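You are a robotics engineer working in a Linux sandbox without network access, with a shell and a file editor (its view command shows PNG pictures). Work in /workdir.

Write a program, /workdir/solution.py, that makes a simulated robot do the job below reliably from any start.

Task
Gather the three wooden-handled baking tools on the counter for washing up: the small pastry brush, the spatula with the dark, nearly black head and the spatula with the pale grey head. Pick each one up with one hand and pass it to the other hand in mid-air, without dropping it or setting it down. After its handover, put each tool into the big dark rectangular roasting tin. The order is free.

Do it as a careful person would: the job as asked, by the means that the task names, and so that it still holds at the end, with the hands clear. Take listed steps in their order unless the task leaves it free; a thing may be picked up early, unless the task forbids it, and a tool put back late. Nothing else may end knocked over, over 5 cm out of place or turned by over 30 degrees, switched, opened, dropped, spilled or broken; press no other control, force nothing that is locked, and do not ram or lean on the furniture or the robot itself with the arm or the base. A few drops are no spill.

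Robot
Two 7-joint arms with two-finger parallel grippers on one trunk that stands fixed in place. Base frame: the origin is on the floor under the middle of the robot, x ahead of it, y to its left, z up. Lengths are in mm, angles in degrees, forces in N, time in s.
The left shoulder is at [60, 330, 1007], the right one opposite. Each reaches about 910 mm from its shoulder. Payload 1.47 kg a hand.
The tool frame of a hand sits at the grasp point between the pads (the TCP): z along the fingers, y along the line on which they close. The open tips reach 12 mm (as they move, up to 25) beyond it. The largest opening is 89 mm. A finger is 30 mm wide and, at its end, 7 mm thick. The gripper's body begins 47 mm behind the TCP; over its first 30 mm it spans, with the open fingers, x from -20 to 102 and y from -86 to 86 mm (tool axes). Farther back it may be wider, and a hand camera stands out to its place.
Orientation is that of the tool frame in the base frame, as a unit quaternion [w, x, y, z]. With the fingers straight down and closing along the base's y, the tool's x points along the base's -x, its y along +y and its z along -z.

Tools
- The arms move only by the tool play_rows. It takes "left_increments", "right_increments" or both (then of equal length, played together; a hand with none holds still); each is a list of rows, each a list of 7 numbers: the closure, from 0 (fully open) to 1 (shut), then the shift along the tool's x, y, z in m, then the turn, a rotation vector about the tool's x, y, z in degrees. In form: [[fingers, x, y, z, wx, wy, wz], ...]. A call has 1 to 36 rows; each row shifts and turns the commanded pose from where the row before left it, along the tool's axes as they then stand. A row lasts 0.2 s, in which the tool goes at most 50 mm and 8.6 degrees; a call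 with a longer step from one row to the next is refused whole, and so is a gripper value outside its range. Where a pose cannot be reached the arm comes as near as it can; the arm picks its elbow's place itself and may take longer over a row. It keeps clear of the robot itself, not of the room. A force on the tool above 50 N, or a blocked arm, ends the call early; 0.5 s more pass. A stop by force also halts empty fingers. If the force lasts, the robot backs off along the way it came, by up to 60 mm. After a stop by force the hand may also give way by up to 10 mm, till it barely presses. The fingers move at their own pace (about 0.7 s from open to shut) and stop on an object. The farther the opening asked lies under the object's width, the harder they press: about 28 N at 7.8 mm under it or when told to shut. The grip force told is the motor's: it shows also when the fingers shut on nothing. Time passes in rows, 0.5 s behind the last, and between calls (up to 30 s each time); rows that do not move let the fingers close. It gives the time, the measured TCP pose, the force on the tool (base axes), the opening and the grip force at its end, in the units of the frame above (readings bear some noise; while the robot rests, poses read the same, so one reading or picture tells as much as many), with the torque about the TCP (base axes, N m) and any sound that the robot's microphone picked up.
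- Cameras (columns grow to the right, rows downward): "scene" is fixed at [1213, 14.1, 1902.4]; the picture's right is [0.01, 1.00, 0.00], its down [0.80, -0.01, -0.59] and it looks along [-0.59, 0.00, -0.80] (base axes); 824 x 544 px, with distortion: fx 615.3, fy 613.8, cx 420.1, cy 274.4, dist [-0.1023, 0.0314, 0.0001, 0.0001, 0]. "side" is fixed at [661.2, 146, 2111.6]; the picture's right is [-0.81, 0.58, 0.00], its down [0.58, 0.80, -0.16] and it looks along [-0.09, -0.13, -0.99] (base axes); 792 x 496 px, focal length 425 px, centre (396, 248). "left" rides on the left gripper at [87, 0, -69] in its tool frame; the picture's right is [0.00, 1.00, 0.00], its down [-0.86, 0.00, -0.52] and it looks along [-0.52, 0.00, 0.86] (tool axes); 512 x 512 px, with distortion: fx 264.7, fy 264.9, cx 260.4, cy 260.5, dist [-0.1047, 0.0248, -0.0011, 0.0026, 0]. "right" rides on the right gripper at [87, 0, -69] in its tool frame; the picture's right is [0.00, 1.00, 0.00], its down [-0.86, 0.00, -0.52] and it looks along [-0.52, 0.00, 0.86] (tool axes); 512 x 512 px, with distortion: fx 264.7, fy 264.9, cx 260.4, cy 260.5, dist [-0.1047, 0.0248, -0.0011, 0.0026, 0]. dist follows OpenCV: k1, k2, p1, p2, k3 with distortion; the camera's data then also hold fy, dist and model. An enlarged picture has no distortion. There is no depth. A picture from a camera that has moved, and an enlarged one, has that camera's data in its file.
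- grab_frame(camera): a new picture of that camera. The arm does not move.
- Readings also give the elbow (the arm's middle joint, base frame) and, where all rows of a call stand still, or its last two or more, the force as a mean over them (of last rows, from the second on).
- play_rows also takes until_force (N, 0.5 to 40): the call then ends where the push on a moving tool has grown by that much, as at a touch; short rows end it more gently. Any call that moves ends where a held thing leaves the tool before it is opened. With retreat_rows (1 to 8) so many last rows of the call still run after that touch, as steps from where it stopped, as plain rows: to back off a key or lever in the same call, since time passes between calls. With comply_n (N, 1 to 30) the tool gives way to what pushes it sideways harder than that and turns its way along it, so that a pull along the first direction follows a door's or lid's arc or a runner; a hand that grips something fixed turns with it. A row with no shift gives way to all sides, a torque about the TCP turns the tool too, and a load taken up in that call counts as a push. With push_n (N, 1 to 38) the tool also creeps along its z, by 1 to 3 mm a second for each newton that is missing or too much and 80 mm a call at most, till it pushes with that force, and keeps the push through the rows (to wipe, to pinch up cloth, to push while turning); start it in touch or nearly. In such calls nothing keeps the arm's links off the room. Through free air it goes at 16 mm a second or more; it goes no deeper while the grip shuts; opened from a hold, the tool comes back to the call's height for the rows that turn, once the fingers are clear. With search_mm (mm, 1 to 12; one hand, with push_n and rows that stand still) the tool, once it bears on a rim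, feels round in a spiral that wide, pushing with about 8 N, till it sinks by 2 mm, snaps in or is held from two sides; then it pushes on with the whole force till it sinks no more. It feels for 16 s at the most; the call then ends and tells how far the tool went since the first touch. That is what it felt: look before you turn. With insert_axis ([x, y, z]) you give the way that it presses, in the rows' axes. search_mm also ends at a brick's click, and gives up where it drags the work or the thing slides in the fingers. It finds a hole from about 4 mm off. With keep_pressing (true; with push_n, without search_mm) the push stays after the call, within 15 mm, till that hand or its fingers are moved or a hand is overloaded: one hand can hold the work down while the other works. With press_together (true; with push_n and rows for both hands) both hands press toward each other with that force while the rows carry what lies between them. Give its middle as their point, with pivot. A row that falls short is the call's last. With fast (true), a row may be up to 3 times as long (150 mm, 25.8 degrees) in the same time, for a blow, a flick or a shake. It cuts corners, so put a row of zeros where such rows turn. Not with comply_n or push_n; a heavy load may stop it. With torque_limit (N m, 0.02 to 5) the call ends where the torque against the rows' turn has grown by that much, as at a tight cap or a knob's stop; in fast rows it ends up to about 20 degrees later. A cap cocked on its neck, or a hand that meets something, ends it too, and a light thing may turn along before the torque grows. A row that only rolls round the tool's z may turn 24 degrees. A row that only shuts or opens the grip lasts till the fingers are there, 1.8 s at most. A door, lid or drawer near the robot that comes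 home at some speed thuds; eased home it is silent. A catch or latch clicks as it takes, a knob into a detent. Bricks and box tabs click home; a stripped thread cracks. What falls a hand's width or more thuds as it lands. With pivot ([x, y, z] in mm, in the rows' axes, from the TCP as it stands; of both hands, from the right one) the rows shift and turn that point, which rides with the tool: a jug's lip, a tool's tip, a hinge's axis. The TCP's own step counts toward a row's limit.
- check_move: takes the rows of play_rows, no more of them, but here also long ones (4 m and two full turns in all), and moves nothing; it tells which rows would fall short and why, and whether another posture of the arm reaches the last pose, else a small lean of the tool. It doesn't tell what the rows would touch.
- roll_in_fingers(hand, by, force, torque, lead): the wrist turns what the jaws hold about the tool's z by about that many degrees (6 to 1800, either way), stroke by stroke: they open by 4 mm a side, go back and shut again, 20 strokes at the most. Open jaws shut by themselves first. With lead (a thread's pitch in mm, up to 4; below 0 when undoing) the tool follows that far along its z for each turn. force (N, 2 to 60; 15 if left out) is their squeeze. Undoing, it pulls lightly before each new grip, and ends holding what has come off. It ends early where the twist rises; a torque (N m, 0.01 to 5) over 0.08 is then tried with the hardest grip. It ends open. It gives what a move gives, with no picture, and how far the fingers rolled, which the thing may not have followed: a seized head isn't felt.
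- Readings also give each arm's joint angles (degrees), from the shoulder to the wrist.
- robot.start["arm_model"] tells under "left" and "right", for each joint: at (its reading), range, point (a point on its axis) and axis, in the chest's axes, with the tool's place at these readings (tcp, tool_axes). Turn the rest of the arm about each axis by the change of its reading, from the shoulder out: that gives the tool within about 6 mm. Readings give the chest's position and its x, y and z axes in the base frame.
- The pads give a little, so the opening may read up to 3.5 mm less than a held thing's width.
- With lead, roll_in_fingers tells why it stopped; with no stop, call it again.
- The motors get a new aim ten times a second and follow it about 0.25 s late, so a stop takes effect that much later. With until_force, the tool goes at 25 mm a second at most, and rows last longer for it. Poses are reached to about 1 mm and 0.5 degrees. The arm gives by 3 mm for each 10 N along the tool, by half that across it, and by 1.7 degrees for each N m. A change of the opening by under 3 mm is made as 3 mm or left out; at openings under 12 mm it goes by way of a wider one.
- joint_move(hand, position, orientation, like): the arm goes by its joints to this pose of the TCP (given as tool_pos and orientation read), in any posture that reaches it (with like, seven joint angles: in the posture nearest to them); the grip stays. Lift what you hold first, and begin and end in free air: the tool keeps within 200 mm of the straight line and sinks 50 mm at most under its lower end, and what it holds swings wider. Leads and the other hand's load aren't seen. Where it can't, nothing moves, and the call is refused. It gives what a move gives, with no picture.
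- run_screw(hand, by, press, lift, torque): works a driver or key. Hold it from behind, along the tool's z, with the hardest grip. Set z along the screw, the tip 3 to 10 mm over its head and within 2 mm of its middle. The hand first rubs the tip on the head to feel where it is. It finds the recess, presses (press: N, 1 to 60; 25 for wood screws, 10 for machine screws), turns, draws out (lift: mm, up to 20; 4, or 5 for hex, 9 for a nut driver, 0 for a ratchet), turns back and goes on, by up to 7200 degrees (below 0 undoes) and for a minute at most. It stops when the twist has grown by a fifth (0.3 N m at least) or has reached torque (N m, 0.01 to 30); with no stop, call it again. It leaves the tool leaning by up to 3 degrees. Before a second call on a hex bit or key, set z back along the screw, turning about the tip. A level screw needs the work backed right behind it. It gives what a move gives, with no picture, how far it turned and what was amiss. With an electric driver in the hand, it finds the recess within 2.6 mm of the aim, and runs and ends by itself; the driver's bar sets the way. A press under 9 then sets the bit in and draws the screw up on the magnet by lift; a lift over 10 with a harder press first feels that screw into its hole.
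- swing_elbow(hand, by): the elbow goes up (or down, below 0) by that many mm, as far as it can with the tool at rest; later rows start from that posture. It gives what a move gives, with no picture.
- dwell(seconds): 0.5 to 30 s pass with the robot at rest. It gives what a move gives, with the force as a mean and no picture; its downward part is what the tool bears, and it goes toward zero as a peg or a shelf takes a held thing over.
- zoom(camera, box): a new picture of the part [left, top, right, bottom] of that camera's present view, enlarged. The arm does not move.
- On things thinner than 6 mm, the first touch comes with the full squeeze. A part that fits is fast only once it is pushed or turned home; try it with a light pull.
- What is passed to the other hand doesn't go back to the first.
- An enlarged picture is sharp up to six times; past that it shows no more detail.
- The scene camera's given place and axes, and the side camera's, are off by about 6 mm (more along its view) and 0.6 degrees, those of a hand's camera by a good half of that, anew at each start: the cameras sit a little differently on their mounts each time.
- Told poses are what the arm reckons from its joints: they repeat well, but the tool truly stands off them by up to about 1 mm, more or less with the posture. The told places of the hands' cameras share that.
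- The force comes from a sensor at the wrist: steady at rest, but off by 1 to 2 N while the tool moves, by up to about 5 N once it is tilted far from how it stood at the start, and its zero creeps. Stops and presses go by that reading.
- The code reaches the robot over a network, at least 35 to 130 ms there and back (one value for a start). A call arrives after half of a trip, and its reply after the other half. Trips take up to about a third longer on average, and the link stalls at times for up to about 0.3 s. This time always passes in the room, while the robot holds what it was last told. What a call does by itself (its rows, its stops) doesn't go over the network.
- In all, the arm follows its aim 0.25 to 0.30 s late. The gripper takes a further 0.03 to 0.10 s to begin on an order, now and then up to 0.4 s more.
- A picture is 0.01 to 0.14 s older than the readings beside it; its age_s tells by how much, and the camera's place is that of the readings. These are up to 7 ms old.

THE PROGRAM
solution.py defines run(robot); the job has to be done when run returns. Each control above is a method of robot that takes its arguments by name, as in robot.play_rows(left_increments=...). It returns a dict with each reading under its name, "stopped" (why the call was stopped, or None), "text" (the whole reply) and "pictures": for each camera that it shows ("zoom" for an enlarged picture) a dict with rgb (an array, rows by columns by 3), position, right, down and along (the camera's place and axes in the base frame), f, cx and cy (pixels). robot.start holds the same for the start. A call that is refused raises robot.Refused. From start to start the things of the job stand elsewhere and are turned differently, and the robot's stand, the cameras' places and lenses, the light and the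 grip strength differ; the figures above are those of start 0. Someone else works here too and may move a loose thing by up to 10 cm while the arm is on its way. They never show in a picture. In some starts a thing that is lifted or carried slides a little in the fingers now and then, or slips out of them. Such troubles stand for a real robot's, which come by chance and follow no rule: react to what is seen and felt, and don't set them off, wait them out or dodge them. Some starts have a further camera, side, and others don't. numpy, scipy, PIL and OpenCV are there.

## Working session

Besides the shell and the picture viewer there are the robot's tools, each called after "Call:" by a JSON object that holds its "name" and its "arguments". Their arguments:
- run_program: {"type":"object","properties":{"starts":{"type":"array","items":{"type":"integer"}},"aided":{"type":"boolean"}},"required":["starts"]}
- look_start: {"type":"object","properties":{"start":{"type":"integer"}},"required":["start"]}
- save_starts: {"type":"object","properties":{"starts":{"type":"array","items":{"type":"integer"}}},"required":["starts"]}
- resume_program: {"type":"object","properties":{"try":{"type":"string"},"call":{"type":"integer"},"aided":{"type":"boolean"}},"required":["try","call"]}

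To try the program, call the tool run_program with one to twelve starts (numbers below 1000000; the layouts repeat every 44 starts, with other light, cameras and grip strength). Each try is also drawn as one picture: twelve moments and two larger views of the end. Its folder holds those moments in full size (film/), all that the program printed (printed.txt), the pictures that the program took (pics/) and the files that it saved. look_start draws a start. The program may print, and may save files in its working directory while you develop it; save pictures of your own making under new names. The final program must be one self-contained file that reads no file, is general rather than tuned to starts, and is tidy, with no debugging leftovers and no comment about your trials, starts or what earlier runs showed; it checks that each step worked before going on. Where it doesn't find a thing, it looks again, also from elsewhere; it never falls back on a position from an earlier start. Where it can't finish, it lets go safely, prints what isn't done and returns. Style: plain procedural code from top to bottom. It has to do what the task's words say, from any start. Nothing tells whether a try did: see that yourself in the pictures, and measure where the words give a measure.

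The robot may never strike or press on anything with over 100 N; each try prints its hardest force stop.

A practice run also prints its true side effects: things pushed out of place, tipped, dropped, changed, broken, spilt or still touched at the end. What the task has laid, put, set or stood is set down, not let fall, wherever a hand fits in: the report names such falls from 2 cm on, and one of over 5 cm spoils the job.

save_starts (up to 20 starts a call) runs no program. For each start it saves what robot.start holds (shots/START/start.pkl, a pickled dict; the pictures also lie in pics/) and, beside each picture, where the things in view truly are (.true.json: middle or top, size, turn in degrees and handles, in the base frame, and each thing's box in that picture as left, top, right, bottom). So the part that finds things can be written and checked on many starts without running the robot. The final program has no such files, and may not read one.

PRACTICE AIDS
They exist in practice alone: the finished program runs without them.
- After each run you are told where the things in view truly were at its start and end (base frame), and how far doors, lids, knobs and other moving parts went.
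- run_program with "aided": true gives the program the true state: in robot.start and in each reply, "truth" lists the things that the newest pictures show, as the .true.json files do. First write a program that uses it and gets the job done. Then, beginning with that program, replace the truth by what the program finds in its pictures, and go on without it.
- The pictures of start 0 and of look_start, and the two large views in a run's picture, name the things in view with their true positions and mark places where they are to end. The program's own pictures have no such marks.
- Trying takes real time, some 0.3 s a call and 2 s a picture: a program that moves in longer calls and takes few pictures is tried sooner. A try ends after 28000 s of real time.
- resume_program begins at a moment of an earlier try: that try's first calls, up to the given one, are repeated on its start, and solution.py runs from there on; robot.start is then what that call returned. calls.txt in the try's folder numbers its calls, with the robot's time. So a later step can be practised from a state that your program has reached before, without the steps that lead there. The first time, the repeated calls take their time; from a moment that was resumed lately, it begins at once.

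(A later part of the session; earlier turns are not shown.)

```bash
cd /workdir && cat src/e_job.py
```

```text
# ---------------------------------------------------------------- looking round

def tin_hand(rig):
    return "right" if rig.tin[1] < 0 else "left"


def look_over_tin(rig, hand):
    """Fit the tin from above with an empty hand's camera, and note where the scene camera shows it."""
    for _ in range(3):
        outward = unit(rig.tin[:2] - shoulder(rig, hand)[:2])
        yaw = np.degrees(np.arctan2(outward[1], outward[0]))
        travel(rig, hand, np.r_[rig.tin[:2] - 35 * outward, rig.lookout], leaning_frame(yaw, 33))
        picture = look(rig, hand)
        score, tin = find_tin(rig, [picture], rig.tin, 150, 90)
        if score < 0.45:
            break
        shift, rig.tin = np.linalg.norm(tin[:2] - rig.tin[:2]), tin
        if shift < 30:
            rest(rig, hand)
            rig.tin_in_scene = find_tin(rig, [look(rig, "scene")], rig.tin, 24, 3)[1]
            return picture
    raise Setback("the tin doesn't show where it was thought to be")


def survey(rig, thorough):
    """Find the tin and the tools with the hands' cameras; if thorough, from more places and with the fixed ones too."""
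    views = []
    for hand in ("right", "left"):
        for x, y, yaw, lean in LOOKOUTS + (MORE_LOOKOUTS if thorough else ()):
            travel(rig, hand, [x, y * SIDE[hand], rig.lookout], leaning_frame(yaw * SIDE[hand], lean))
            views.append((hand, look(rig, hand)))
        rest(rig, hand)
    if rig.counter is None:
        calibrate(rig, views)
        views = [(hand, remounted(picture, rig.mounts[hand])) for hand, picture in views]
    pictures = [picture for _, picture in views]
    if thorough:
        pictures += [look(rig, camera) for camera in rig.robot.start["pictures"] if camera not in SIDE]
    rig.tin = find_tin(rig, pictures, np.r_[WORKSPACE, 0], 560, 90)[1]
    pictures.append(look_over_tin(rig, tin_hand(rig)))
    origin = np.r_[WORKSPACE, rig.counter + HANDLE_RADIUS]
    bars = merge_bars([bar for picture in pictures for bar in find_bars(picture, origin, WORKSPACE_HALF)])
    for tool, reading in zip(rig.tools, identify(rig, rig.tools, bars)):
        tool["seen"] = tool["done"] or reading is not None
        if reading:
            move_record(tool, reading)
            tool["done"] = tool["receiver"] is not None and in_tin(rig, tool)


def find_things(rig):
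    with suppress(Setback):
        survey(rig, thorough=False)
        if all(tool["seen"] for tool in rig.tools):
            return
    survey(rig, thorough=True)


# ---------------------------------------------------------------- picking up

def look_for(rig, hand, tool):
    """Look at the tool from close by and bring its record up to date. Gives how far that record was off."""
    origin = np.r_[middle(tool)[:2], rig.counter + TIN_WALL * in_tin(rig, tool) + HANDLE_RADIUS]
    known = [tool] + [other for other in rig.tools if other is not tool and "neck" in other]
    reading = identify(rig, known, find_bars(look(rig, hand), origin, (230, 230)))[0]
    if reading is None or reading["cover"] < 0.55:
        raise Setback(f"the {tool['name']} isn't where it was")
    shift = max(np.linalg.norm(reading[end] - tool[end]) for end in ENDS)
    move_record(tool, reading)
    return shift


def still_in_place(rig, hand, tool, slack):
    """Whether the handle lies under the fingers, and within this slack of its place lengthwise."""
    bar = trace_bar([look(rig, hand)], middle(tool), frame(direction(tool), UP))
    if not bar:
        return False
    reading = best_reading(tool, bar)
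    shift = np.abs([(reading[end] - tool[end]) @ frame(direction(tool), UP) for end in ENDS]).max(axis=0)
    return reading["cover"] > 0.3 and shift[0] < slack and shift[1] < 8


def stand_off(rig, hand, tool):
    """Plan the pinch and bring the hand to within a short way of it, by way of a higher place if it has far to go."""
    plan = plan_pick(rig, hand, tool)
    if plan is None:
        raise Setback(f"the {hand} hand can't get at the {tool['name']}")
    position, axes = plan
    high = pulled_in(rig, hand, position - 130 * axes[:, 2], axes)
    at, turned = pose(rig, hand)
    if np.linalg.norm(at - high) > 60 or np.trace(turned.T @ axes) < 2.9:
        travel(rig, hand, high + 80 * UP, axes)
    travel(rig, hand, high, axes)
    return plan


def hover_over(rig, hand, tool):
    """Bring the fingers just over the handle, looking at it on the way and following it if it has moved."""
    for slack in (15, 30, 45, 45, 45):
        stand_off(rig, hand, tool)
        set_opening(rig, hand, FULL_OPENING)
        if look_for(rig, hand, tool) > 30:
            continue
        position, axes = stand_off(rig, hand, tool)
        set_opening(rig, hand, PICK_OPENING)
        if feel_toward(rig, hand, position - 45 * axes[:, 2]) > 4:
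            tool["blocked"].append(position)
        elif still_in_place(rig, hand, tool, slack):
            return position, axes
        back_off(rig, hand, 85)
    raise Setback(f"the {hand} hand found no way down to the {tool['name']}")


def pick_up(rig, hand, tool):
    """Pinch the handle, the fingertips down on the counter or just over the tin's thin floor, and lift it."""
    position, axes = hover_over(rig, hand, tool)
    fingers = axes[:, 2]
    aim = position + (-2.5 if in_tin(rig, tool) else 8) * fingers
    if feel_toward(rig, hand, position - 12 * fingers) < 4:
        feel_toward(rig, hand, aim, step=1.6, guard=3)
        if abs(axes[2, 1]) > 0.06:
            set_opening(rig, hand, 20)
            feel_toward(rig, hand, aim, step=1.0, guard=3)
    beyond = (pose(rig, hand)[0] - position) @ fingers
    if beyond < -5.5:
        tool["blocked"].append(position)
        raise Setback(f"something is in the fingers' way at the {tool['name']}")
    if rig.now["stopped"] and fingers[2] < -0.98 and abs(beyond) < 4 and not in_tin(rig, tool):
        rig.counter -= beyond
    set_opening(rig, hand, 0)
    if not holds(rig, hand):
        tool["blocked"].append(position)
        raise Setback(f"the {hand} hand missed the {tool['name']}")
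    note_grip(rig, hand, tool)
    slide(rig, hand, position - 45 * fingers, step=12)
    back_off(rig, hand, 100)


def set_down(rig, hand):
    """Lay the held tool on a free part of the counter."""
    position, axes = plan_set_down(rig, rig.held)
    at, turned = pose(rig, hand)
    travel(rig, hand, [at[0], at[1], max(at[2], rig.counter + CARRY_HEIGHT)], turned)
    travel(rig, hand, np.r_[position[:2], rig.counter + CARRY_HEIGHT], axes)
    feel_toward(rig, hand, position)
    rig.holder = None
    set_opening(rig, hand, PICK_OPENING)
    back_off(rig, hand, 150)
    rest(rig, hand)


def draw_from_wall(rig, hand, tool):
    """Press the shut fingers' tips on the handle and slide the tool away from the tin's outer wall."""
    spot, across = tool["neck"] - 30 * direction(tool), np.cross(UP, direction(tool))
    away = max((across, -across), key=lambda way: outside_tin(rig, spot + 50 * way))
    axes = min((frame(away, -UP), frame(-away, -UP)), key=lambda axes: wrist_cost(rig, hand, spot, axes))
    top = spot + 6 * away + (HANDLE_RADIUS + FINGERTIP) * UP
    travel(rig, hand, top + 170 * UP, axes)
    set_opening(rig, hand, 0)
    slide(rig, hand, top + TIN_HEIGHT * UP, axes)
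    if feel_toward(rig, hand, top + 12 * UP) < 4 and feel_toward(rig, hand, top - 8 * UP, step=1.6, guard=3) < 16:
        slide(rig, hand, pose(rig, hand)[0] + 70 * away, step=5, push_n=6)
    back_off(rig, hand, 170)
    rest(rig, hand)


def take_up(rig, tool):
    """The hand that was passed the tool picks it up, else the one away from the tin; if need be, the other helps."""
    hand = tool["receiver"] or OTHER[tin_hand(rig)]
    if 0 < outside_tin(rig, middle(tool)) < 60 and plan_pick(rig, hand, tool) is None:
        draw_from_wall(rig, tin_hand(rig), tool)
        find_things(rig)
    if tool["receiver"] is None and plan_pick(rig, hand, tool) is None:
        pick_up(rig, OTHER[hand], tool)
        set_down(rig, OTHER[hand])
        find_things(rig)
    pick_up(rig, hand, tool)


# ---------------------------------------------------------------- handing over

def meeting_point(rig):
    """Over the counter between the shoulders, away from the tin."""
    points = [np.array([570, y * -SIDE[tin_hand(rig)], rig.counter + CARRY_HEIGHT]) for y in range(0, 121, 30)]
    return next((point for point in points if outside_tin(rig, point) > 110), points[-1])


def gripped_at(held):
    """How far from its neck the handle is held."""
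    return held["neck"][0] / direction(held)[0]


def measure_held(rig):
    """Let the free hand's camera find, from two sides, how the handle sits between the other hand's fingers."""
    viewer, axes, tool = OTHER[rig.holder], pose(rig, rig.holder)[1], held_tool(rig)
    set_opening(rig, viewer, FULL_OPENING)
    pictures = []
    for slant in (0.2, 0.6):
        view = frame(AHEAD, [0.45, slant * SIDE[rig.holder], -0.9])
        travel(rig, viewer, middle(tool) - 135 * view[:, 2], view)
        pictures.append(look(rig, viewer))
    grip = tool["neck"] - direction(tool) * gripped_at(rig.held)
    slants = Rotation.from_rotvec(np.arange(-45, 46, 2.5)[:, None] * axes[:, 1], degrees=True).apply(direction(tool))
    stations = np.arange(-150, 151, 2.0)
    lines = [(grip + depth * axes[:, 2], frame(slant, axes[:, 1])) for slant in slants for depth in (-12, -6, 0, 6)]
    line = max(lines, key=lambda line: np.nansum(np.clip(bar_contrast(pictures, *line, stations)[0], 0, 50)))
    reading = next((reading for reading in trace_bar(pictures, *line) if same_reading(reading, tool)), None)
    off_grip = np.linalg.norm(np.cross(reading["neck"] - grip, direction(reading))) if reading else np.inf
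    if off_grip < 18 and reading["cover"] > 0.35:
        move_record(tool, reading)
        note_grip(rig, rig.holder, tool)
    else:
        print(f"The {tool['name']} doesn't show clearly in the hand; going by how it was gripped.")


def present(rig):
    """Hold the tool level at the meeting point, lengthwise ahead, the fingers pointing at the other hand."""
    holder, side, centre = rig.holder, SIDE[rig.holder], meeting_point(rig)
    staging = np.array([520, centre[1] + 100 * side, centre[2]])
    if abs(pose(rig, holder)[1][2, 2]) > 0.5:
        travel(rig, holder, staging, pose(rig, holder)[1])
        travel(rig, holder, staging, frame(AHEAD, -UP) @ levelling(rig.held))
    axes = frame(AHEAD, -side * LEFTWARD) @ levelling(rig.held)
    travel(rig, holder, centre - axes @ middle(rig.held), axes)


def hand_over(rig, tool):
    """The other hand takes the handle beside the first, which lets go only once that grip is felt."""
    giver, taker = rig.holder, OTHER[rig.holder]
    present(rig)
    measure_held(rig)
    seen, gripped = held_tool(rig), gripped_at(rig.held)
    spot = gripped + GRIP_SPACING if gripped < HANDLE[tool["kind"]] / 2 else gripped - GRIP_SPACING
    across = np.cross(pose(rig, giver)[1][:, 1], direction(seen))
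    axes = frame(direction(seen) * np.sign(direction(seen)[0]), across * np.sign(across[1]) * SIDE[giver])
    position = seen["neck"] - spot * direction(seen) - TAKE_DEPTH * axes[:, 2]
    travel(rig, taker, position - 90 * axes[:, 2], axes)
    set_opening(rig, taker, TAKE_OPENING)
    slide(rig, taker, position - 60 * axes[:, 2], axes)
    if feel_toward(rig, taker, position) > 4:
        raise Setback(f"the {taker} hand met something on its way to the {tool['name']}")
    with suppress(Setback):
        set_opening(rig, taker, 0)
    if not holds(rig, taker):
        raise Setback(f"the {taker} hand missed the {tool['name']}")
    note_grip(rig, taker, seen)
    set_opening(rig, giver, TAKE_OPENING)
    back_off(rig, giver, 90)
    tool["receiver"] = taker
    rest(rig, giver)


# ---------------------------------------------------------------- laying in the tin

def tin_has_moved(rig):
    """Whether the scene camera now shows the tin clearly better somewhere else than where it did."""
    picture, before = look(rig, "scene"), rig.tin_in_scene
    there = outline_fit([picture], np.r_[before[:2], rig.counter + TIN_HEIGHT], before[2], 5, 1)[0]
    return find_tin(rig, [picture], before, 110, 15)[0] > there + 0.15


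def lower_into_tin(rig, hand):
    """Bring the held tool down to the tin's floor; if the tin has moved or is in the way, the free hand looks anew."""
    for last_try in (False, True):
        plan = plan_lay(rig, hand, rig.held)
        if plan is None:
            raise Setback(f"the {hand} hand can't reach into the tin")
        position, axes = plan
        above = position + (TIN_HEIGHT + 10) * UP
        travel(rig, hand, [rig.tin[0] - 30, rig.tin[1] - 70 * SIDE[hand], rig.counter + CARRY_HEIGHT + 70], axes)
        travel(rig, hand, above + 60 * UP, axes)
        slide(rig, hand, above, axes)
        if last_try or not tin_has_moved(rig):
            feel_toward(rig, hand, position + 12 * UP)
            if feel_toward(rig, hand, position, step=2) < 14 and (last_try or not tin_has_moved(rig)):
                return
            slide(rig, hand, above)
        rise(rig, hand, 130)
        rest(rig, hand)
        look_over_tin(rig, OTHER[hand])
    raise Setback(f"the {rig.held['name']} doesn't go down into the tin")


def lay_in_tin(rig, tool):
    hand = rig.holder
    at, axes = pose(rig, hand)
    if abs(axes[2, 2]) < 0.5:
        at, axes = [min(at[0], 560), at[1] + 70 * SIDE[hand]], frame(AHEAD, -UP)
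    travel(rig, hand, [at[0], at[1], rig.counter + CARRY_HEIGHT + 10], axes)
    lower_into_tin(rig, hand)
    move_record(tool, held_tool(rig))
    rig.holder = None
    set_opening(rig, hand, RELEASE_OPENING)
    rise(rig, hand, TIN_HEIGHT + 10)
    rise(rig, hand, 90)
    set_opening(rig, hand, FULL_OPENING)
    picture = look_over_tin(rig, hand)
    bars = find_bars(picture, np.r_[rig.tin[:2], rig.counter + TIN_WALL + HANDLE_RADIUS], (260, 260))
    laid = [tool] + [other for other in rig.tools if other["done"]]
    readings = identify(rig, laid, [bar for bar in bars if in_tin(rig, bar[0])])
    for other, reading in zip(laid, readings):
        move_record(other, reading or other)
    if readings[0] is None:
        raise Setback(f"the {tool['name']} doesn't show in the tin")
    tool["done"] = True


# ---------------------------------------------------------------- the job

def recover(rig, tool):
    """After a setback, bring the hands into free air; a hand that still holds the handle keeps it."""
    holder = rig.holder
    if holder:
        move_record(tool, held_tool(rig))
    rig.holder = None
    rig.now = rig.robot.dwell(seconds=1.0)
    for hand in sorted(SIDE, key=lambda hand: hand == holder):
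        keeps = hand == holder and rig.now[hand + "_gripper_width"] > 3
        with suppress(Setback):
            if rig.closure[hand] == 1 and not keeps:
                set_opening(rig, hand, PICK_OPENING)
            if pose(rig, hand)[0][2] < rig.lookout - 100:
                back_off(rig, hand, 100)
            if not keeps:
                rest(rig, hand)
            elif holds(rig, hand) and tool["attempts"] < ATTEMPTS:
                rig.holder = hand
            else:
                set_down(rig, hand)


def run(robot):
    warnings.simplefilter("ignore", RuntimeWarning)
    tools = [dict(name=name, kind=kind, shade=shade, seen=False, receiver=None, done=False, blocked=[], attempts=0)
             for name, kind, shade in TOOLS]
    rig = SimpleNamespace(robot=robot, now=robot.start, closure={"left": 0.0, "right": 0.0}, holder=None, held=None,
                          lookout=robot.start["chest position"][2] + LOOKOUT_ABOVE_CHEST, counter=None, mounts={},
                          tin=None, tin_in_scene=None, tools=tools)
    tool, unsure = None, True
    for _ in range(len(TOOLS) * ATTEMPTS + 1):
        try:
            if not rig.holder:
                if unsure:
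                    find_things(rig)
                waiting = [each for each in tools if each["seen"] and not each["done"] and each["attempts"] < ATTEMPTS]
                if not waiting:
                    break
                tool = min(waiting, key=lambda each: each["attempts"] // 2)
            tool["attempts"] += 1
            if not rig.holder:
                take_up(rig, tool)
            if tool["receiver"] is None:
                hand_over(rig, tool)
            lay_in_tin(rig, tool)
            unsure = not all(each["seen"] for each in tools)
        except (Setback, robot.Refused) as setback:
            print(f"Setback: {setback}.")
            unsure = True
            recover(rig, tool)
    with suppress(Setback):
        if rig.holder:
            set_down(rig, rig.holder)
        for hand in SIDE:
            rest(rig, hand)
    for tool in tools:
        if tool["done"]:
            print(f"The {tool['name']} was passed to the {tool['receiver']} hand and lies in the tin.")
        else:
            print(f"Not done: the {tool['name']} " + ("isn't in the tin." if tool["seen"] else "wasn't found."))
```

```bash
cd /workdir && cat src/c_see.py src/d_plan.py
```

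```text
# ---------------------------------------------------------------- pictures

def project(picture, points):
    """Pixels of points in the base frame; far outside the picture for points behind the camera."""
    rays = points - picture["position"]
    depth = np.maximum(rays @ picture["along"], 1.0)
    x = np.clip(rays @ picture["right"] / depth, -3, 3)
    y = np.clip(rays @ picture["down"] / depth, -3, 3)
    k1, k2, p1, p2, k3 = picture.get("dist", np.zeros(5))
    r = x * x + y * y
    gain = 1 + r * (k1 + r * (k2 + r * k3))
    column = picture["cx"] + picture["f"] * (x * gain + 2 * p1 * x * y + p2 * (r + 2 * x * x))
    row = picture["cy"] + picture.get("fy", picture["f"]) * (y * gain + 2 * p2 * x * y + p1 * (r + 2 * y * y))
    return np.stack([column, row], axis=-1).astype(np.float32)


def remounted(picture, mount):
    """The picture with its camera shifted (mm) and turned (degrees) along its own axes."""
    axes = np.column_stack([picture["right"], picture["down"], picture["along"]])
    right, down, along = (axes @ Rotation.from_rotvec(mount[3:], degrees=True).as_matrix()).T
    return dict(picture, position=picture["position"] + axes @ mount[:3], right=right, down=down, along=along)


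def blot_out(picture, points, margin):
    """Mark the part of the picture that these points span as unknown."""
    hull = cv2.convexHull(np.round(np.clip(project(picture, points), -5000, 5000)).astype(np.int32))
    mask = np.zeros(picture["rgb"].shape[:2], np.uint8)
    cv2.fillConvexPoly(mask, hull, 1)
    cv2.polylines(mask, [hull], True, 1, 2 * margin)
    picture["layers"][mask > 0] = np.nan


def look(rig, camera):
    """A new picture with two layers, wood colour and log brightness, unknown where the robot is in the way."""
    picture = remounted(rig.robot.grab_frame(camera=camera)["pictures"][camera], rig.mounts.get(camera, np.zeros(6)))
    rgb = cv2.GaussianBlur(picture["rgb"].astype(np.float32), (0, 0), 0.7)
    picture["layers"] = np.dstack([rgb[..., 0] - rgb[..., 2], np.log(rgb.mean(axis=2) + 12)])
    for hand in SIDE:
        at, axes = pose(rig, hand)
        y = rig.now[hand + "_gripper_width"] / 2
        tip = np.interp(2 * y, [31, 62, FULL_OPENING], [FINGERTIP, 21, 12])
        finger = np.array([(15, y, tip), (15, y + 8, tip), (15, y, tip - 52), (15, y + 22, tip - 52)])
        knuckle = np.array([(13, y, tip - 45), (13, y + 45, tip - 55), (13, 0, -50), (13, 80, -50)])
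        if hand == camera or (at - picture["position"]) @ picture["along"] > 100:
            for part, side in itertools.product((finger, knuckle), (1, -1)):
                blot_out(picture, at + np.vstack([part * (1, side, 1), part * (-1, side, 1)]) @ axes.T, 5)
        if hand == camera:
            picture["layers"][int(project(picture, at + axes @ [20, 0, -43])[1]):] = np.nan
        if camera not in SIDE:
            joints = (at - 80 * axes[:, 2], at - WRIST_BACK * axes[:, 2], rig.now[hand + "_elbow"], shoulder(rig, hand))
            cube = np.array(list(itertools.product((-55, 55), repeat=3)))
            for one, other in zip(joints, joints[1:]):
                blot_out(picture, np.vstack([one + cube, other + cube]), 1)
    picture["layers"][..., 1] -= np.nanmedian(picture["layers"][..., 1])
    return picture


def grid(origin, axes, xs, ys):
    return origin + xs[:, None, None] * axes[:, 0] + ys[None, :, None] * axes[:, 1]


def sample(picture, points):
    """The wood colour and the log brightness at a grid of points."""
    pixels = project(picture, points)
    layers = cv2.remap(picture["layers"], pixels, None, cv2.INTER_LINEAR, borderValue=(np.nan, np.nan))
    return layers[..., 0], layers[..., 1]


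def blur(image, sigma):
    known = np.isfinite(image)
    weight = cv2.GaussianBlur(known.astype(np.float32), (0, 0), sigma)
    return np.where(known, cv2.GaussianBlur(np.nan_to_num(image), (0, 0), sigma) / np.maximum(weight, 1e-3), np.nan)


def grain_features(picture):
    """Directions, in the camera's axes, and descriptors of the marks in a picture."""
    grey = cv2.cvtColor(picture["rgb"], cv2.COLOR_RGB2GRAY)
    known = np.isfinite(picture["layers"][..., 0]).astype(np.uint8)
    marks, descriptors = cv2.SIFT_create(contrastThreshold=0.008).detectAndCompute(grey, known)
    lens = np.array([[picture["f"], 0, picture["cx"]], [0, picture.get("fy", picture["f"]), picture["cy"]], [0, 0, 1]])
    flat = cv2.undistortPoints(cv2.KeyPoint_convert(marks)[:, None], lens, picture.get("dist", np.zeros(5)))[:, 0]
    return np.column_stack([flat, np.ones(len(flat))]), descriptors


def calibrate(rig, views):
    """Find the counter's height and the hand cameras' mounting errors that make its grains agree in all views."""
    features = [grain_features(picture) for _, picture in views]
    pairs = []
    for i, j in itertools.combinations(range(len(views)), 2):
        ranked = cv2.BFMatcher().knnMatch(features[i][1], features[j][1], k=2)
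        good = [first for first, second in ranked if first.distance < 0.75 * second.distance]
        pairs.append((i, features[i][0][[m.queryIdx for m in good]], j, features[j][0][[m.trainIdx for m in good]]))

    def on_counter(view, rays, values):
        hand, picture = views[view]
        picture = remounted(picture, values[1:7] if hand == "left" else values[7:])
        rays = rays @ np.array([picture["right"], picture["down"], picture["along"]])
        return picture["position"][:2] + rays[:, :2] * (values[0] - picture["position"][2]) / rays[:, 2:]

    def gaps(values):
        return np.vstack([on_counter(i, a, values) - on_counter(j, b, values) for i, a, j, b in pairs])

    def agreeing(values, tolerance):
        return np.linalg.norm(gaps(values), axis=1) < tolerance

    def misfit(values, used):
        return np.r_[gaps(values)[used].ravel() / 3, values[1:] / np.tile([4, 4, 4, 0.4, 0.4, 0.4], 2)]

    guesses = (np.r_[rig.lookout - drop, np.zeros(12)] for drop in range(100, 700, 5))
    values = max(guesses, key=lambda guess: agreeing(guess, 15).sum())
    for tolerance in (25, 8, 4):
        used = agreeing(values, tolerance)
        values = least_squares(misfit, values, args=(used,), loss="soft_l1", f_scale=1.5).x
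    if used.sum() < 50:
        raise Setback("the counter's top wasn't found")
    rig.counter, rig.mounts = values[0], {"left": values[1:7], "right": values[7:]}


# ---------------------------------------------------------------- finding the tools

def bar_contrast(pictures, centre, axes, stations):
    """At each station along a line: by how much a wooden bar stands out in all pictures, and how far aside."""
    offsets = np.arange(-20, 21.0)
    wood = np.fmin.reduce([sample(picture, grid(centre, axes, stations, offsets))[0] for picture in pictures])
    flanks = np.fmax(wood[:, 2:8].mean(axis=1), wood[:, -8:-2].mean(axis=1))
    contrast = wood[:, 16:25].mean(axis=1) - np.maximum(flanks, 10)
    core = wood[:, 8:-8]
    weight = np.clip(core - (core.max(axis=1) + flanks)[:, None] / 2, 0, 10)
    return contrast, weight @ offsets[8:-8] / (weight.sum(axis=1) + 1e-6)


def head_evidence(picture, kind, neck, axes):
    """From -1 to 1, whether such a head lies beyond this neck, and how pale it is; both 0 where the place is hidden."""
    xs, ys = np.arange(-10, 96, 1.5), np.arange(-45, 46, 1.5)
    wood, brightness = sample(picture, grid(neck, axes, xs, ys))
    x, y = np.meshgrid(xs, ys, indexing="ij")
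    tuft, blade = (x > 26) & (x < 48), (x > 12) & (x < 64)
    if np.isfinite(wood[blade & (abs(y) < 13)]).mean() < 0.5:
        return 0.0, 0.0
    beside = np.nanmax([np.nanmean(wood[tuft & (side * y > 28)]) for side in (1, -1)] + [15])
    bristles = (np.nanpercentile(np.nanmean(wood[tuft[:, 0]][:, abs(ys) < 9], axis=1), 25) - beside - 12) / 12
    grain = np.abs(blur(brightness, 1) - blur(brightness, 2.7))
    outline = np.nanmin([np.nanmean(grain[blade & (abs(y - side * 26) < 7)]) for side in (1, -1)])
    smooth = 2 * np.log(outline / np.nanmean(grain[blade & (abs(y) < 13)]) / 1.6)
    pale = 2 * np.nanmedian(brightness[blade & (abs(y) < 13)]) - 0.8
    bristles, smooth, pale = np.clip(np.nan_to_num([bristles, smooth, pale]), -1, 1)
    return bristles if kind == "brush" else min(smooth, -bristles), pale


def trace_bar(pictures, centre, axes):
    """Fit a handle to the wooden bar through this point: one reading for each kind and head end, the best first."""
    stations = np.arange(-170, 171.0)
    span = near = abs(stations) < 70
    for _ in range(3):
        contrast, aside = bar_contrast(pictures, centre, axes, stations)
        level = np.nanpercentile(contrast[near], 75)
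        wooden = span & (contrast > level / 2) & np.isfinite(aside)
        if wooden.sum() < 30 or level < 20:
            return []
        slope, shift = np.polyfit(stations[wooden], aside[wooden], 1)
        centre, axes = centre + shift * axes[:, 1], frame(axes @ [1, slope, 0], axes[:, 2])
        votes = np.nan_to_num(np.clip(contrast / level / 0.35 - 1, -1, 1))
        sums = {kind: np.where(abs(stations) < length / 2, np.convolve(votes, np.ones(length), "same"), -np.inf)
                for kind, length in HANDLE.items()}
        span = abs(stations - stations[np.argmax(sums["brush"])]) < HANDLE["brush"] / 2 - 6
    readings = []
    for (kind, length), sign in itertools.product(HANDLE.items(), (1, -1)):
        along, total = sign * axes[:, 0], sums[kind].max()
        neck = centre + np.median(stations[sums[kind] > total - 2]) * axes[:, 0] + along * length / 2
        head, pale = head_evidence(pictures[0], kind, neck, frame(along, axes[:, 2]))
        readings.append(dict(kind=kind, neck=neck, butt=neck - length * along, cover=total / length, pale=pale,
                             score=total / 25 - length / 60 + head))
    return sorted(readings, key=lambda reading: -reading["score"])


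def find_bars(picture, origin, reach):
    """All wood-coloured bars of a handle's width on the level plane round this point, each as its readings."""
    step = 2.5
    points = grid(origin, np.eye(3), *(np.arange(-half, half + 1, step) for half in reach))
    wood = sample(picture, points)[0]
    wood = np.where(np.isfinite(wood), np.clip(wood, 20, 90), 30).astype(np.float32)
    x, y = np.mgrid[-22:23, -22:23] * step
    angles = np.radians(np.arange(0, 180, 5))
    responses = []
    for angle in angles:
        along, across = x * np.cos(angle) + y * np.sin(angle), y * np.cos(angle) - x * np.sin(angle)
        strips = [((abs(along) < 52) & (abs(across - offset) < 4)).astype(np.float32) for offset in (0, 15, -15)]
        centre, one_side, other_side = (cv2.filter2D(wood, -1, strip / strip.sum()) for strip in strips)
        responses.append(centre - np.maximum(one_side, other_side))
    strength, best_angle = np.max(responses, axis=0), np.argmax(responses, axis=0)
    bars = []
    for _ in range(12):
        peak = np.unravel_index(np.argmax(strength), strength.shape)
        if strength[peak] < 26:
            break
        axes = frame(heading(angles[best_angle[peak]]), UP)
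        readings = trace_bar([picture], points[peak], axes)
        strength[(abs((points - points[peak]) @ axes) < [60, 12, 1]).all(axis=-1)] = 0
        if readings and readings[0]["cover"] > 0.45:
            offsets = (points - middle(readings[0])) @ frame(direction(readings[0]), UP)
            strength[(abs(offsets) < [140, 12, 1]).all(axis=-1)] = 0
            bars.append(readings)
    return bars


def same_handle(one, other):
    offset = (middle(other) - middle(one)) @ frame(direction(one), UP)
    return abs(offset[0]) < 90 and abs(offset[1]) < 18 and abs(direction(one) @ direction(other)) > 0.96


def same_reading(one, other):
    return one["kind"] == other["kind"] and direction(one) @ direction(other) > 0


def merge_bars(bars):
    """Join the bars that show one handle: the clearest gives the place, all vote on kind and head end."""
    groups = []
    for bar in sorted(bars, key=lambda readings: -readings[0]["score"]):
        group = next((group for group in groups if same_handle(group[0][0], bar[0])), None)
        if group:
            group.append(bar)
        elif bar[0]["score"] > 2.2:
            groups.append([bar])
    merged = []
    for group in groups[:7]:
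        lags = [sum(bar[0]["score"] - other["score"] for bar in group for other in bar if same_reading(reading, other))
                for reading in group[0]]
        scores = group[0][0]["score"] - np.minimum(np.array(lags) - min(lags), 2)
        merged.append([dict(reading, score=score) for reading, score in zip(group[0], scores)])
    return merged


def best_reading(tool, bar):
    """The reading of a bar as this tool, its head end in doubtful cases as it was last seen."""
    def worth(reading):
        return reading["score"] + (0.5 * direction(reading) @ direction(tool) if "neck" in tool else 0)
    return max((reading for reading in bar if reading["kind"] == tool["kind"]), key=worth)


def identify(rig, tools, bars):
    """For each tool its reading among these bars, or None: by kind, by the head's shade and by where it last was."""
    def worth(tool, bar):
        if bar is None:
            return 0
        reading = best_reading(tool, bar)
        if tool["done"] and not in_tin(rig, reading):
            return -np.inf
        moved = np.linalg.norm((middle(reading) - middle(tool))[:2]) if "neck" in tool else 0
        likeness = reading["score"] - 0.9 * bar[0]["score"] + 0.3 * tool["shade"] * reading["pale"]
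        return 2.5 + likeness - min(moved / 120, 1.5)

    options = [None] * len(tools) + bars
    table = [[worth(tool, bar) for bar in options] for tool in tools]
    choices = itertools.permutations(range(len(options)), len(tools))
    choice = max(choices, key=lambda choice: sum(row[i] for row, i in zip(table, choice)))
    return [options[i] and best_reading(tool, options[i]) for tool, i in zip(tools, choice)]


def move_record(tool, reading):
    tool.update({end: reading[end] for end in ENDS})


# ---------------------------------------------------------------- finding the tin

def outline_fit(pictures, centre, angle, reach, step):
    """Score, place and angle of the tin's dark outline: its rim, or its foot where the outer wall shows."""
    axes = frame(heading(angle), UP)
    free, band = int(reach / step), round(5 / step)
    shifts = np.arange(-free, free + 1) * step
    score = np.zeros((len(shifts), len(shifts)))
    for picture, foot in itertools.product(pictures, (False, True)):
        half = np.round((TIN_HALF - foot * TIN_TAPER) / step).astype(int)
        xs, ys = (np.arange(-size, size + 1) * step for size in half + free + band)
        brightness = blur(sample(picture, grid(centre - foot * TIN_HEIGHT * UP, axes, xs, ys))[1], 2 / step)
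        camera = (picture["position"] - centre) @ axes
        for axis, side in itertools.product((0, 1), (1, -1)):
            wall_shows = side * (camera[axis] - shifts) - TIN_HALF[axis] > camera[2] * TIN_TAPER / TIN_HEIGHT
            if foot not in wall_shows:
                continue
            inner, outer = np.roll(brightness, side * band, axis), np.roll(brightness, -side * band, axis)
            edge = np.nan_to_num(np.tanh((outer - inner) / 0.5) + 0.4 * np.tanh((-0.3 - inner) / 0.3))
            length = 2 * half[1 - axis] + 1
            row, column = half + band + side * half * np.eye(2, dtype=int)[axis]
            means = cv2.blur(edge, (1, length) if axis else (length, 1))[row:, column:][:len(shifts), :len(shifts)]
            score += means * np.expand_dims(wall_shows == foot, 1 - axis) / 4 / len(pictures)
    best = np.unravel_index(np.argmax(score), score.shape)
    return score[best], *(centre + axes[:, :2] @ shifts[list(best)])[:2], angle


def find_tin(rig, pictures, near, reach, turn):
    """The score of the best fit within this reach and turn (degrees) of a guess, and the tin as [x, y, angle]."""
    height = rig.counter + TIN_HEIGHT
    angles = near[2] + np.radians(np.arange(-turn, turn + 1, 3))
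    _, x, y, angle = max(outline_fit(pictures, np.r_[near[:2], height], angle, reach, 4) for angle in angles)
    angles = angle + np.radians(np.arange(-3, 3.1, 0.5))
    score, *tin = max(outline_fit(pictures, np.r_[x, y, height], angle, 12, 1) for angle in angles)
    return score, np.array(tin)


# ---------------------------------------------------------------- choosing poses

def leaning_options(along, rolls, pitches):
    """Downward hand axes across a handle that lies this way, either way round, with each roll and pitch."""
    options = np.array(list(itertools.product((0, 180), rolls, pitches)), float)
    axes = frame(along, -UP) @ Rotation.from_euler("ZXY", options, degrees=True).as_matrix()
    return axes, options[:, 1], options[:, 2]


def wall_clearance(rig, points, inside):
    beside = -outside_tin(rig, points) - TIN_WALL if inside else outside_tin(rig, points)
    return np.maximum(beside, points[..., 2] - rig.counter - TIN_HEIGHT).min(axis=-1)


def wrist_cost(rig, hand, positions, axes):
    """The last joint is far from its limits with the camera facing away from the shoulder."""
    outward = unit((positions - shoulder(rig, hand)) * [1, 1, 0])
    turn = np.degrees(np.arccos(np.clip(np.sum(unit(axes[..., 0] * [1, 1, 0]) * outward, axis=-1), -1, 1)))
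    return np.where(turn < 135, (turn / 100) ** 4, np.inf)


def plan_pick(rig, hand, tool):
    """The pose that pinches the handle with the fingertips down on the surface, or None."""
    inside, length = in_tin(rig, tool), HANDLE[tool["kind"]]
    others = [other for other in rig.tools if other is not tool and "neck" in other]
    axes, roll, pitch = leaning_options(direction(tool), np.arange(-24, 25, 2), np.arange(-35, 36, 5))
    fingers = axes[..., 2]
    corner_drop = 15 * np.abs(axes[:, 2, 0]) + 14 * np.abs(axes[:, 2, 1])
    depth = FINGERTIP - (HANDLE_RADIUS - corner_drop) / -fingers[:, 2]
    shape = hand_outline(PICK_OPENING)
    outline = shape @ axes.transpose(0, 2, 1)
    tips, body = outline[:, shape[:, 2] > 0], outline[:, shape[:, 2] < -44]
    turning = np.minimum(1, 3 * np.abs(axes - pose(rig, hand)[1]).max(axis=(1, 2)))
    best = (np.inf, None)
    for spot in (30, 42, 54, 90, 104, length - 30, length - 18):
        place = tool["neck"] - spot * direction(tool)
        place[2] = rig.counter + TIN_WALL * inside + HANDLE_RADIUS
        positions = place - depth[:, None] * fingers
        way_down = [(positions - back * fingers)[:, None] + outline for back in (0, 25, 50)]
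        clear = wall_clearance(rig, np.hstack(way_down), inside)
        short = np.maximum(*(overreach(rig, hand, positions + shift * fingers, axes) for shift in (3, -45)))
        headroom = positions[:, 2] + body[..., 2].min(axis=1) - rig.counter
        crowding = np.maximum(0, 14 - gaps_to(others, positions[:, None] + tips).min(axis=1))
        cost = (roll / 5) ** 2 + (pitch / 12) ** 2 + ((spot - 30) / 50) ** 2 + (np.maximum(0, 16 - clear) / 4) ** 2
        cost += (np.maximum(0, 60 - headroom) / 10) ** 2 + (crowding / 2) ** 2
        cost += turning + wrist_cost(rig, hand, positions, axes)
        for blocked in tool["blocked"]:
            cost += 30 * np.exp(-np.sum((positions - blocked) ** 2, axis=1) / 40 ** 2)
        cost[(short > 0) | (clear < 2)] = np.inf
        i = np.argmin(cost)
        if cost[i] < best[0]:
            best = (cost[i], (positions[i], axes[i]))
    return best[1]


def plan_lay(rig, hand, held):
    """The pose that holds the tool just over the tin's floor, clear of its walls and of the tools in it, or None."""
    tin = frame(heading(rig.tin[2]), UP)
    lying = [tool for tool in rig.tools if tool["done"]]
    axes, roll, _ = leaning_options(tin[:, 0], np.arange(-20, 21, 4), np.arange(-24, 25, 3))
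    shape = hand_outline(RELEASE_OPENING)
    load, body = tool_outline(held) @ axes.transpose(0, 2, 1), shape @ axes.transpose(0, 2, 1)
    tips = body[:, shape[:, 2] > 0]
    centre = axes @ (middle(held) + direction(held) * HEAD[held["kind"]] / 2)
    height = -np.minimum(load[..., 2].min(axis=1) - HANDLE_RADIUS, body[..., 2].min(axis=1) - FLOOR_GAP)
    fall = height + centre[:, 2] - HANDLE_RADIUS
    lane = SIDE_LANE if len(lying) < 2 else 0
    best = (np.inf, None)
    for along, across in itertools.product(np.arange(-30, 31, 15), np.arange(-60, 61, 6)):
        positions = np.r_[rig.tin[:2], 0] + tin @ [along, across, 0] - centre
        positions[:, 2] = rig.counter + TIN_WALL + height
        load_clear = -outside_tin(rig, positions[:, None] + load).max(axis=1) - 12
        clear = np.minimum(wall_clearance(rig, positions[:, None] + body, True), load_clear)
        overhang = np.maximum(0, outside_tin(rig, positions[:, None] + body).max(axis=1))
        cost = (roll / 12) ** 2 + (fall / 10) ** 4 + (np.maximum(0, 14 - clear) / 3) ** 2 + (overhang / 15) ** 2
        cost += (along / 30) ** 2 + ((abs(across) - lane) / 12) ** 2 + wrist_cost(rig, hand, positions, axes)
        cost += (np.maximum(0, 12 - gaps_to(lying, positions[:, None] + tips).min(axis=1)) / 3) ** 2
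        cost += np.clip(4 - gaps_to(lying, positions[:, None] + load), 0, 12).sum(axis=1) / 10
        cost[(overreach(rig, hand, positions + (TIN_HEIGHT + 10) * UP, axes) > 0) | (clear < 4)] = np.inf
        i = np.argmin(cost)
        if cost[i] < best[0]:
            best = (cost[i], (positions[i], axes[i]))
    return best[1]


def plan_set_down(rig, held):
    """The pose that lays the tool lengthwise ahead on the freest part of the counter between the shoulders."""
    axes = frame(AHEAD, -UP) @ levelling(held)
    others = [tool for tool in rig.tools if "neck" in tool and tool["name"] != held["name"]]
    load = tool_outline(held) @ axes.T

    def room(position):
        gap = min(gaps_to(others, position + load).min(), outside_tin(rig, position + load).min())
        return min(gap, 50) - abs(position[1]) / 20

    height = rig.counter - min(load[:, 2].min() - HANDLE_RADIUS, -FINGERTIP - 2)
    places = (np.array([x, y, 0]) - axes @ middle(held) for x in (530, 570, 610) for y in range(-120, 121, 20))
    return max((np.r_[place[:2], height] for place in places), key=room), axes
```

```bash
cd /workdir && ls runs/019_start102 runs/019_start102/* | head -80; cat runs/019_start102/printed.txt | tail -30; cat dev/drops.txt; cat dev/harness.py
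```

```text
runs/019_start102/calls.txt
runs/019_start102/film.png
runs/019_start102/log.txt
runs/019_start102/printed.txt
runs/019_start102/solution.py

runs/019_start102:
calls.txt
data
film
film.png
log.txt
pics
printed.txt
solution.py

runs/019_start102/data:
001_right_survey.pkl
002_right_survey.pkl
003_right_survey.pkl
004_left_survey.pkl
005_left_survey.pkl
006_left_survey.pkl
007_right_lookovertin.pkl
008_scene_lookovertin.pkl
009_left_lookfor.pkl
010_left_stillinplace.pkl
011_left_lookfor.pkl
012_left_lookfor.pkl
013_left_stillinplace.pkl
014_right_survey.pkl
015_right_survey.pkl
016_right_survey.pkl
017_left_survey.pkl
018_left_survey.pkl
019_left_survey.pkl
020_right_lookovertin.pkl
021_scene_lookovertin.pkl
022_left_lookfor.pkl
023_left_stillinplace.pkl
024_right_measureheld.pkl
025_right_measureheld.pkl
026_right_survey.pkl
027_right_survey.pkl
028_right_survey.pkl
029_left_survey.pkl
030_left_survey.pkl
031_left_survey.pkl
032_right_lookovertin.pkl
033_scene_lookovertin.pkl
034_left_lookfor.pkl
035_left_stillinplace.pkl
036_right_survey.pkl
037_right_survey.pkl
038_right_survey.pkl
039_left_survey.pkl
040_left_survey.pkl
041_left_survey.pkl
042_right_lookovertin.pkl
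043_scene_lookovertin.pkl
044_left_lookfor.pkl
045_left_stillinplace.pkl
046_right_measureheld.pkl
047_right_measureheld.pkl
048_scene_tinhasmoved.pkl
049_scene_tinhasmoved.pkl
050_right_lookovertin.pkl
051_scene_lookovertin.pkl
052_left_lookfor.pkl
053_left_stillinplace.pkl
054_right_measureheld.pkl
055_right_measureheld.pkl
056_right_survey.pkl
057_right_survey.pkl
058_right_survey.pkl
059_left_survey.pkl
060_left_survey.pkl
061_left_survey.pkl
062_right_lookovertin.pkl
063_scene_lookovertin.pkl
(test: drop at ['pick_up', 'back_off', 'slide'] )
Setback: the left hand no longer holds the handle.
(test: drop at ['lay_in_tin', 'lower_into_tin', 'travel'] )
Setback: the right hand no longer holds the handle.
(test: drop at ['hand_over', 'present', 'travel'] )
Setback: the left hand no longer holds the handle.
(test: drop at ['lay_in_tin', 'lower_into_tin', 'travel'] )
Setback: the right hand no longer holds the handle.
The dark spatula was passed to the right hand and lies in the tin.
The pale spatula was passed to the right hand and lies in the tin.
Not done: the pastry brush wasn't found.
{-226: {'far': 'pastry brush'}, -100: {'far': 'pastry brush'}, -119: {'far': 'dark spatula'},
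 101: [('lower_into_tin>travel', 1), ('lower_into_tin>travel', 2), ('lower_into_tin>slide', 2)],
 102: [('pick_up>back_off', 1), ('lower_into_tin>travel', 1), ('present', 1), ('lower_into_tin>travel', 3)]}


import pickle, os, sys, traceback, builtins
_run = run
_S = SimpleNamespace(n=0, rig=None, calls=0)
def _w(*a):
    with open('log.txt', 'a') as f: f.write(' '.join(str(x) for x in a) + '\n')
def print(*a):
    builtins.print(*a); _w('PRINT', *a)
def _stack():
    return '>'.join(f.name for f in traceback.extract_stack() if f.name in globals() and not f.name.startswith('_') and f.name not in ('run', 'look', 'print'))
_DROPS = DROPS_HERE
_PLAN = [list(x) for x in _DROPS.get(int(os.getcwd().split('start')[-1]) if 'start' in os.getcwd() else -1, [])]
class _Proxy:
    def __init__(self, robot): self.r = robot; self.start = robot.start; self.Refused = robot.Refused
    def __getattr__(self, name):
        def call(**kw):
            fr = sys._getframe(1)
            while fr and 'rig' not in fr.f_locals: fr = fr.f_back
            rig = fr.f_locals['rig']; _S.calls += 1
            try: s = getattr(self.r, name)(**kw)
            except self.r.Refused as e:
                _w(_S.calls, 'REFUSED', _stack(), e, kw.get('position')); raise
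            if name != 'grab_frame' and rig.holder and _PLAN:
                key = _stack()
                if _PLAN[0][0] in key:
                    _PLAN[0][1] -= 1
                    if _PLAN[0][1] == 0:
                        _PLAN.pop(0); _w('INJECT drop', key); builtins.print('(test: drop at', key.split('>')[-3:], ')')
                        self.r.play_rows(**{rig.holder + '_increments': [[0.6, 0, 0, 0, 0, 0, 0]]})
                        s = self.r.play_rows(**{rig.holder + '_increments': [[1, 0, 0, 0, 0, 0, 0]]})
            if name == 'grab_frame':
                _S.n += 1; os.makedirs('data', exist_ok=True); cam = kw['camera']; tag = _stack().split('>')[-1].replace('_', '')
                state = dict(holder=rig.holder, held=rig.held, counter=rig.counter, mounts=rig.mounts, tin=rig.tin, tools=rig.tools, lookout=rig.lookout)
                pickle.dump(dict(pic=s['pictures'][cam], truth=s.get('truth', []), camera=cam, tag=tag, state=state, now={k: v for k, v in rig.now.items() if k not in ('pictures', 'truth', 'arm_model')}), open(f'data/{_S.n:03d}_{cam}_{tag}.pkl', 'wb'))
                _w(_S.calls, 'PIC', _S.n, cam, tag, 'counter', rig.counter and round(rig.counter, 1), 'tin', None if rig.tin is None else np.round(rig.tin * [1, 1, 57.3]).tolist())
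                return s
            h = kw.get('hand') or ('left' if 'left_increments' in kw else 'right')
            extra = ''
            if rig.holder and 'truth' in s:
                p, R = pose(SimpleNamespace(now=s), rig.holder)
                ts = [t for t in s['truth'] if rig.held['kind'] in t['name']]
                if ts:
                    t = min(ts, key=lambda t: np.linalg.norm(t['centre'] - p))
                    c = middle(rig.held) + direction(rig.held) * HEAD[rig.held['kind']] / 2
                    extra = f"| {rig.holder[0]} inhand {np.round((t['centre'] - p) @ R).astype(int).tolist()} think {np.round(c).astype(int).tolist()} z {t['foot_top_z']}"
            _w(_S.calls, f"{s['t']:.1f}", h[0], _stack(), np.round(s[h + '_tool_pos']).astype(int).tolist(), 'F', s[h + '_ft_force'], 'w', s['left_gripper_width'], s['right_gripper_width'], 'q', np.round(s[h + '_joint angles']).astype(int).tolist(), (s['stopped'] or '')[:90], [k + ':' + str(s[k])[:60] for k in s if 'reach' in k or 'heard' in k] or '', extra)
            return s
        return call
def _wrap(name, fmt):
    f = globals()[name]
    def g(*a, **k):
        r = f(*a, **k); _w('   =', name, fmt(r, *a)); return r
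    globals()[name] = g
def _rd(r): return r and f"{r['kind']} {np.round(middle(r)).astype(int).tolist()} {np.degrees(np.arctan2(*direction(r)[1::-1])):.0f} sc {r['score']:.1f} cov {r['cover']:.2f} pale {r['pale']:.1f}"
_wrap('find_tin', lambda r, *a: f'{r[0]:.2f} {np.round(r[1] * [1, 1, 57.3], 1).tolist()}')
_wrap('identify', lambda r, rig, t, b: f'{len(b)} bars; ' + ' | '.join(str(_rd(x)) for x in r))
_wrap('tin_has_moved', lambda r, *a: r)
_wrap('still_in_place', lambda r, *a: r)
_wrap('measure_held', lambda r, rig: f"{r} {np.round(rig.held['butt']).tolist()} {np.round(rig.held['neck']).tolist()}")
_START = int(os.getcwd().split('start')[-1]) if 'start' in os.getcwd() else -1
_TRICK = _DROPS.get(-_START, {})
_lay = lay_in_tin
def lay_in_tin(rig, tool):
    sh = _TRICK.get('tin', {}).pop(tool['name'], None)
    if sh:
        builtins.print('(test: tin belief shifted', sh, ')'); rig.tin = rig.tin + np.r_[sh, 0.1]; rig.tin_in_scene = rig.tin_in_scene + np.r_[sh, 0.1]
    _lay(rig, tool)
_plan_pick = plan_pick
def plan_pick(rig, hand, tool):
    if _TRICK.get('far') == tool['name'] and hand == 'left' and _stack().startswith('take_up'):
        if 'hover' in _stack() or _TRICK.get('n', 0) >= 1: return _plan_pick(rig, hand, tool)
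        _TRICK['n'] = _TRICK.get('n', 0) + 1
        return None
    return _plan_pick(rig, hand, tool)
def run(robot):
    _run(_Proxy(robot))
```

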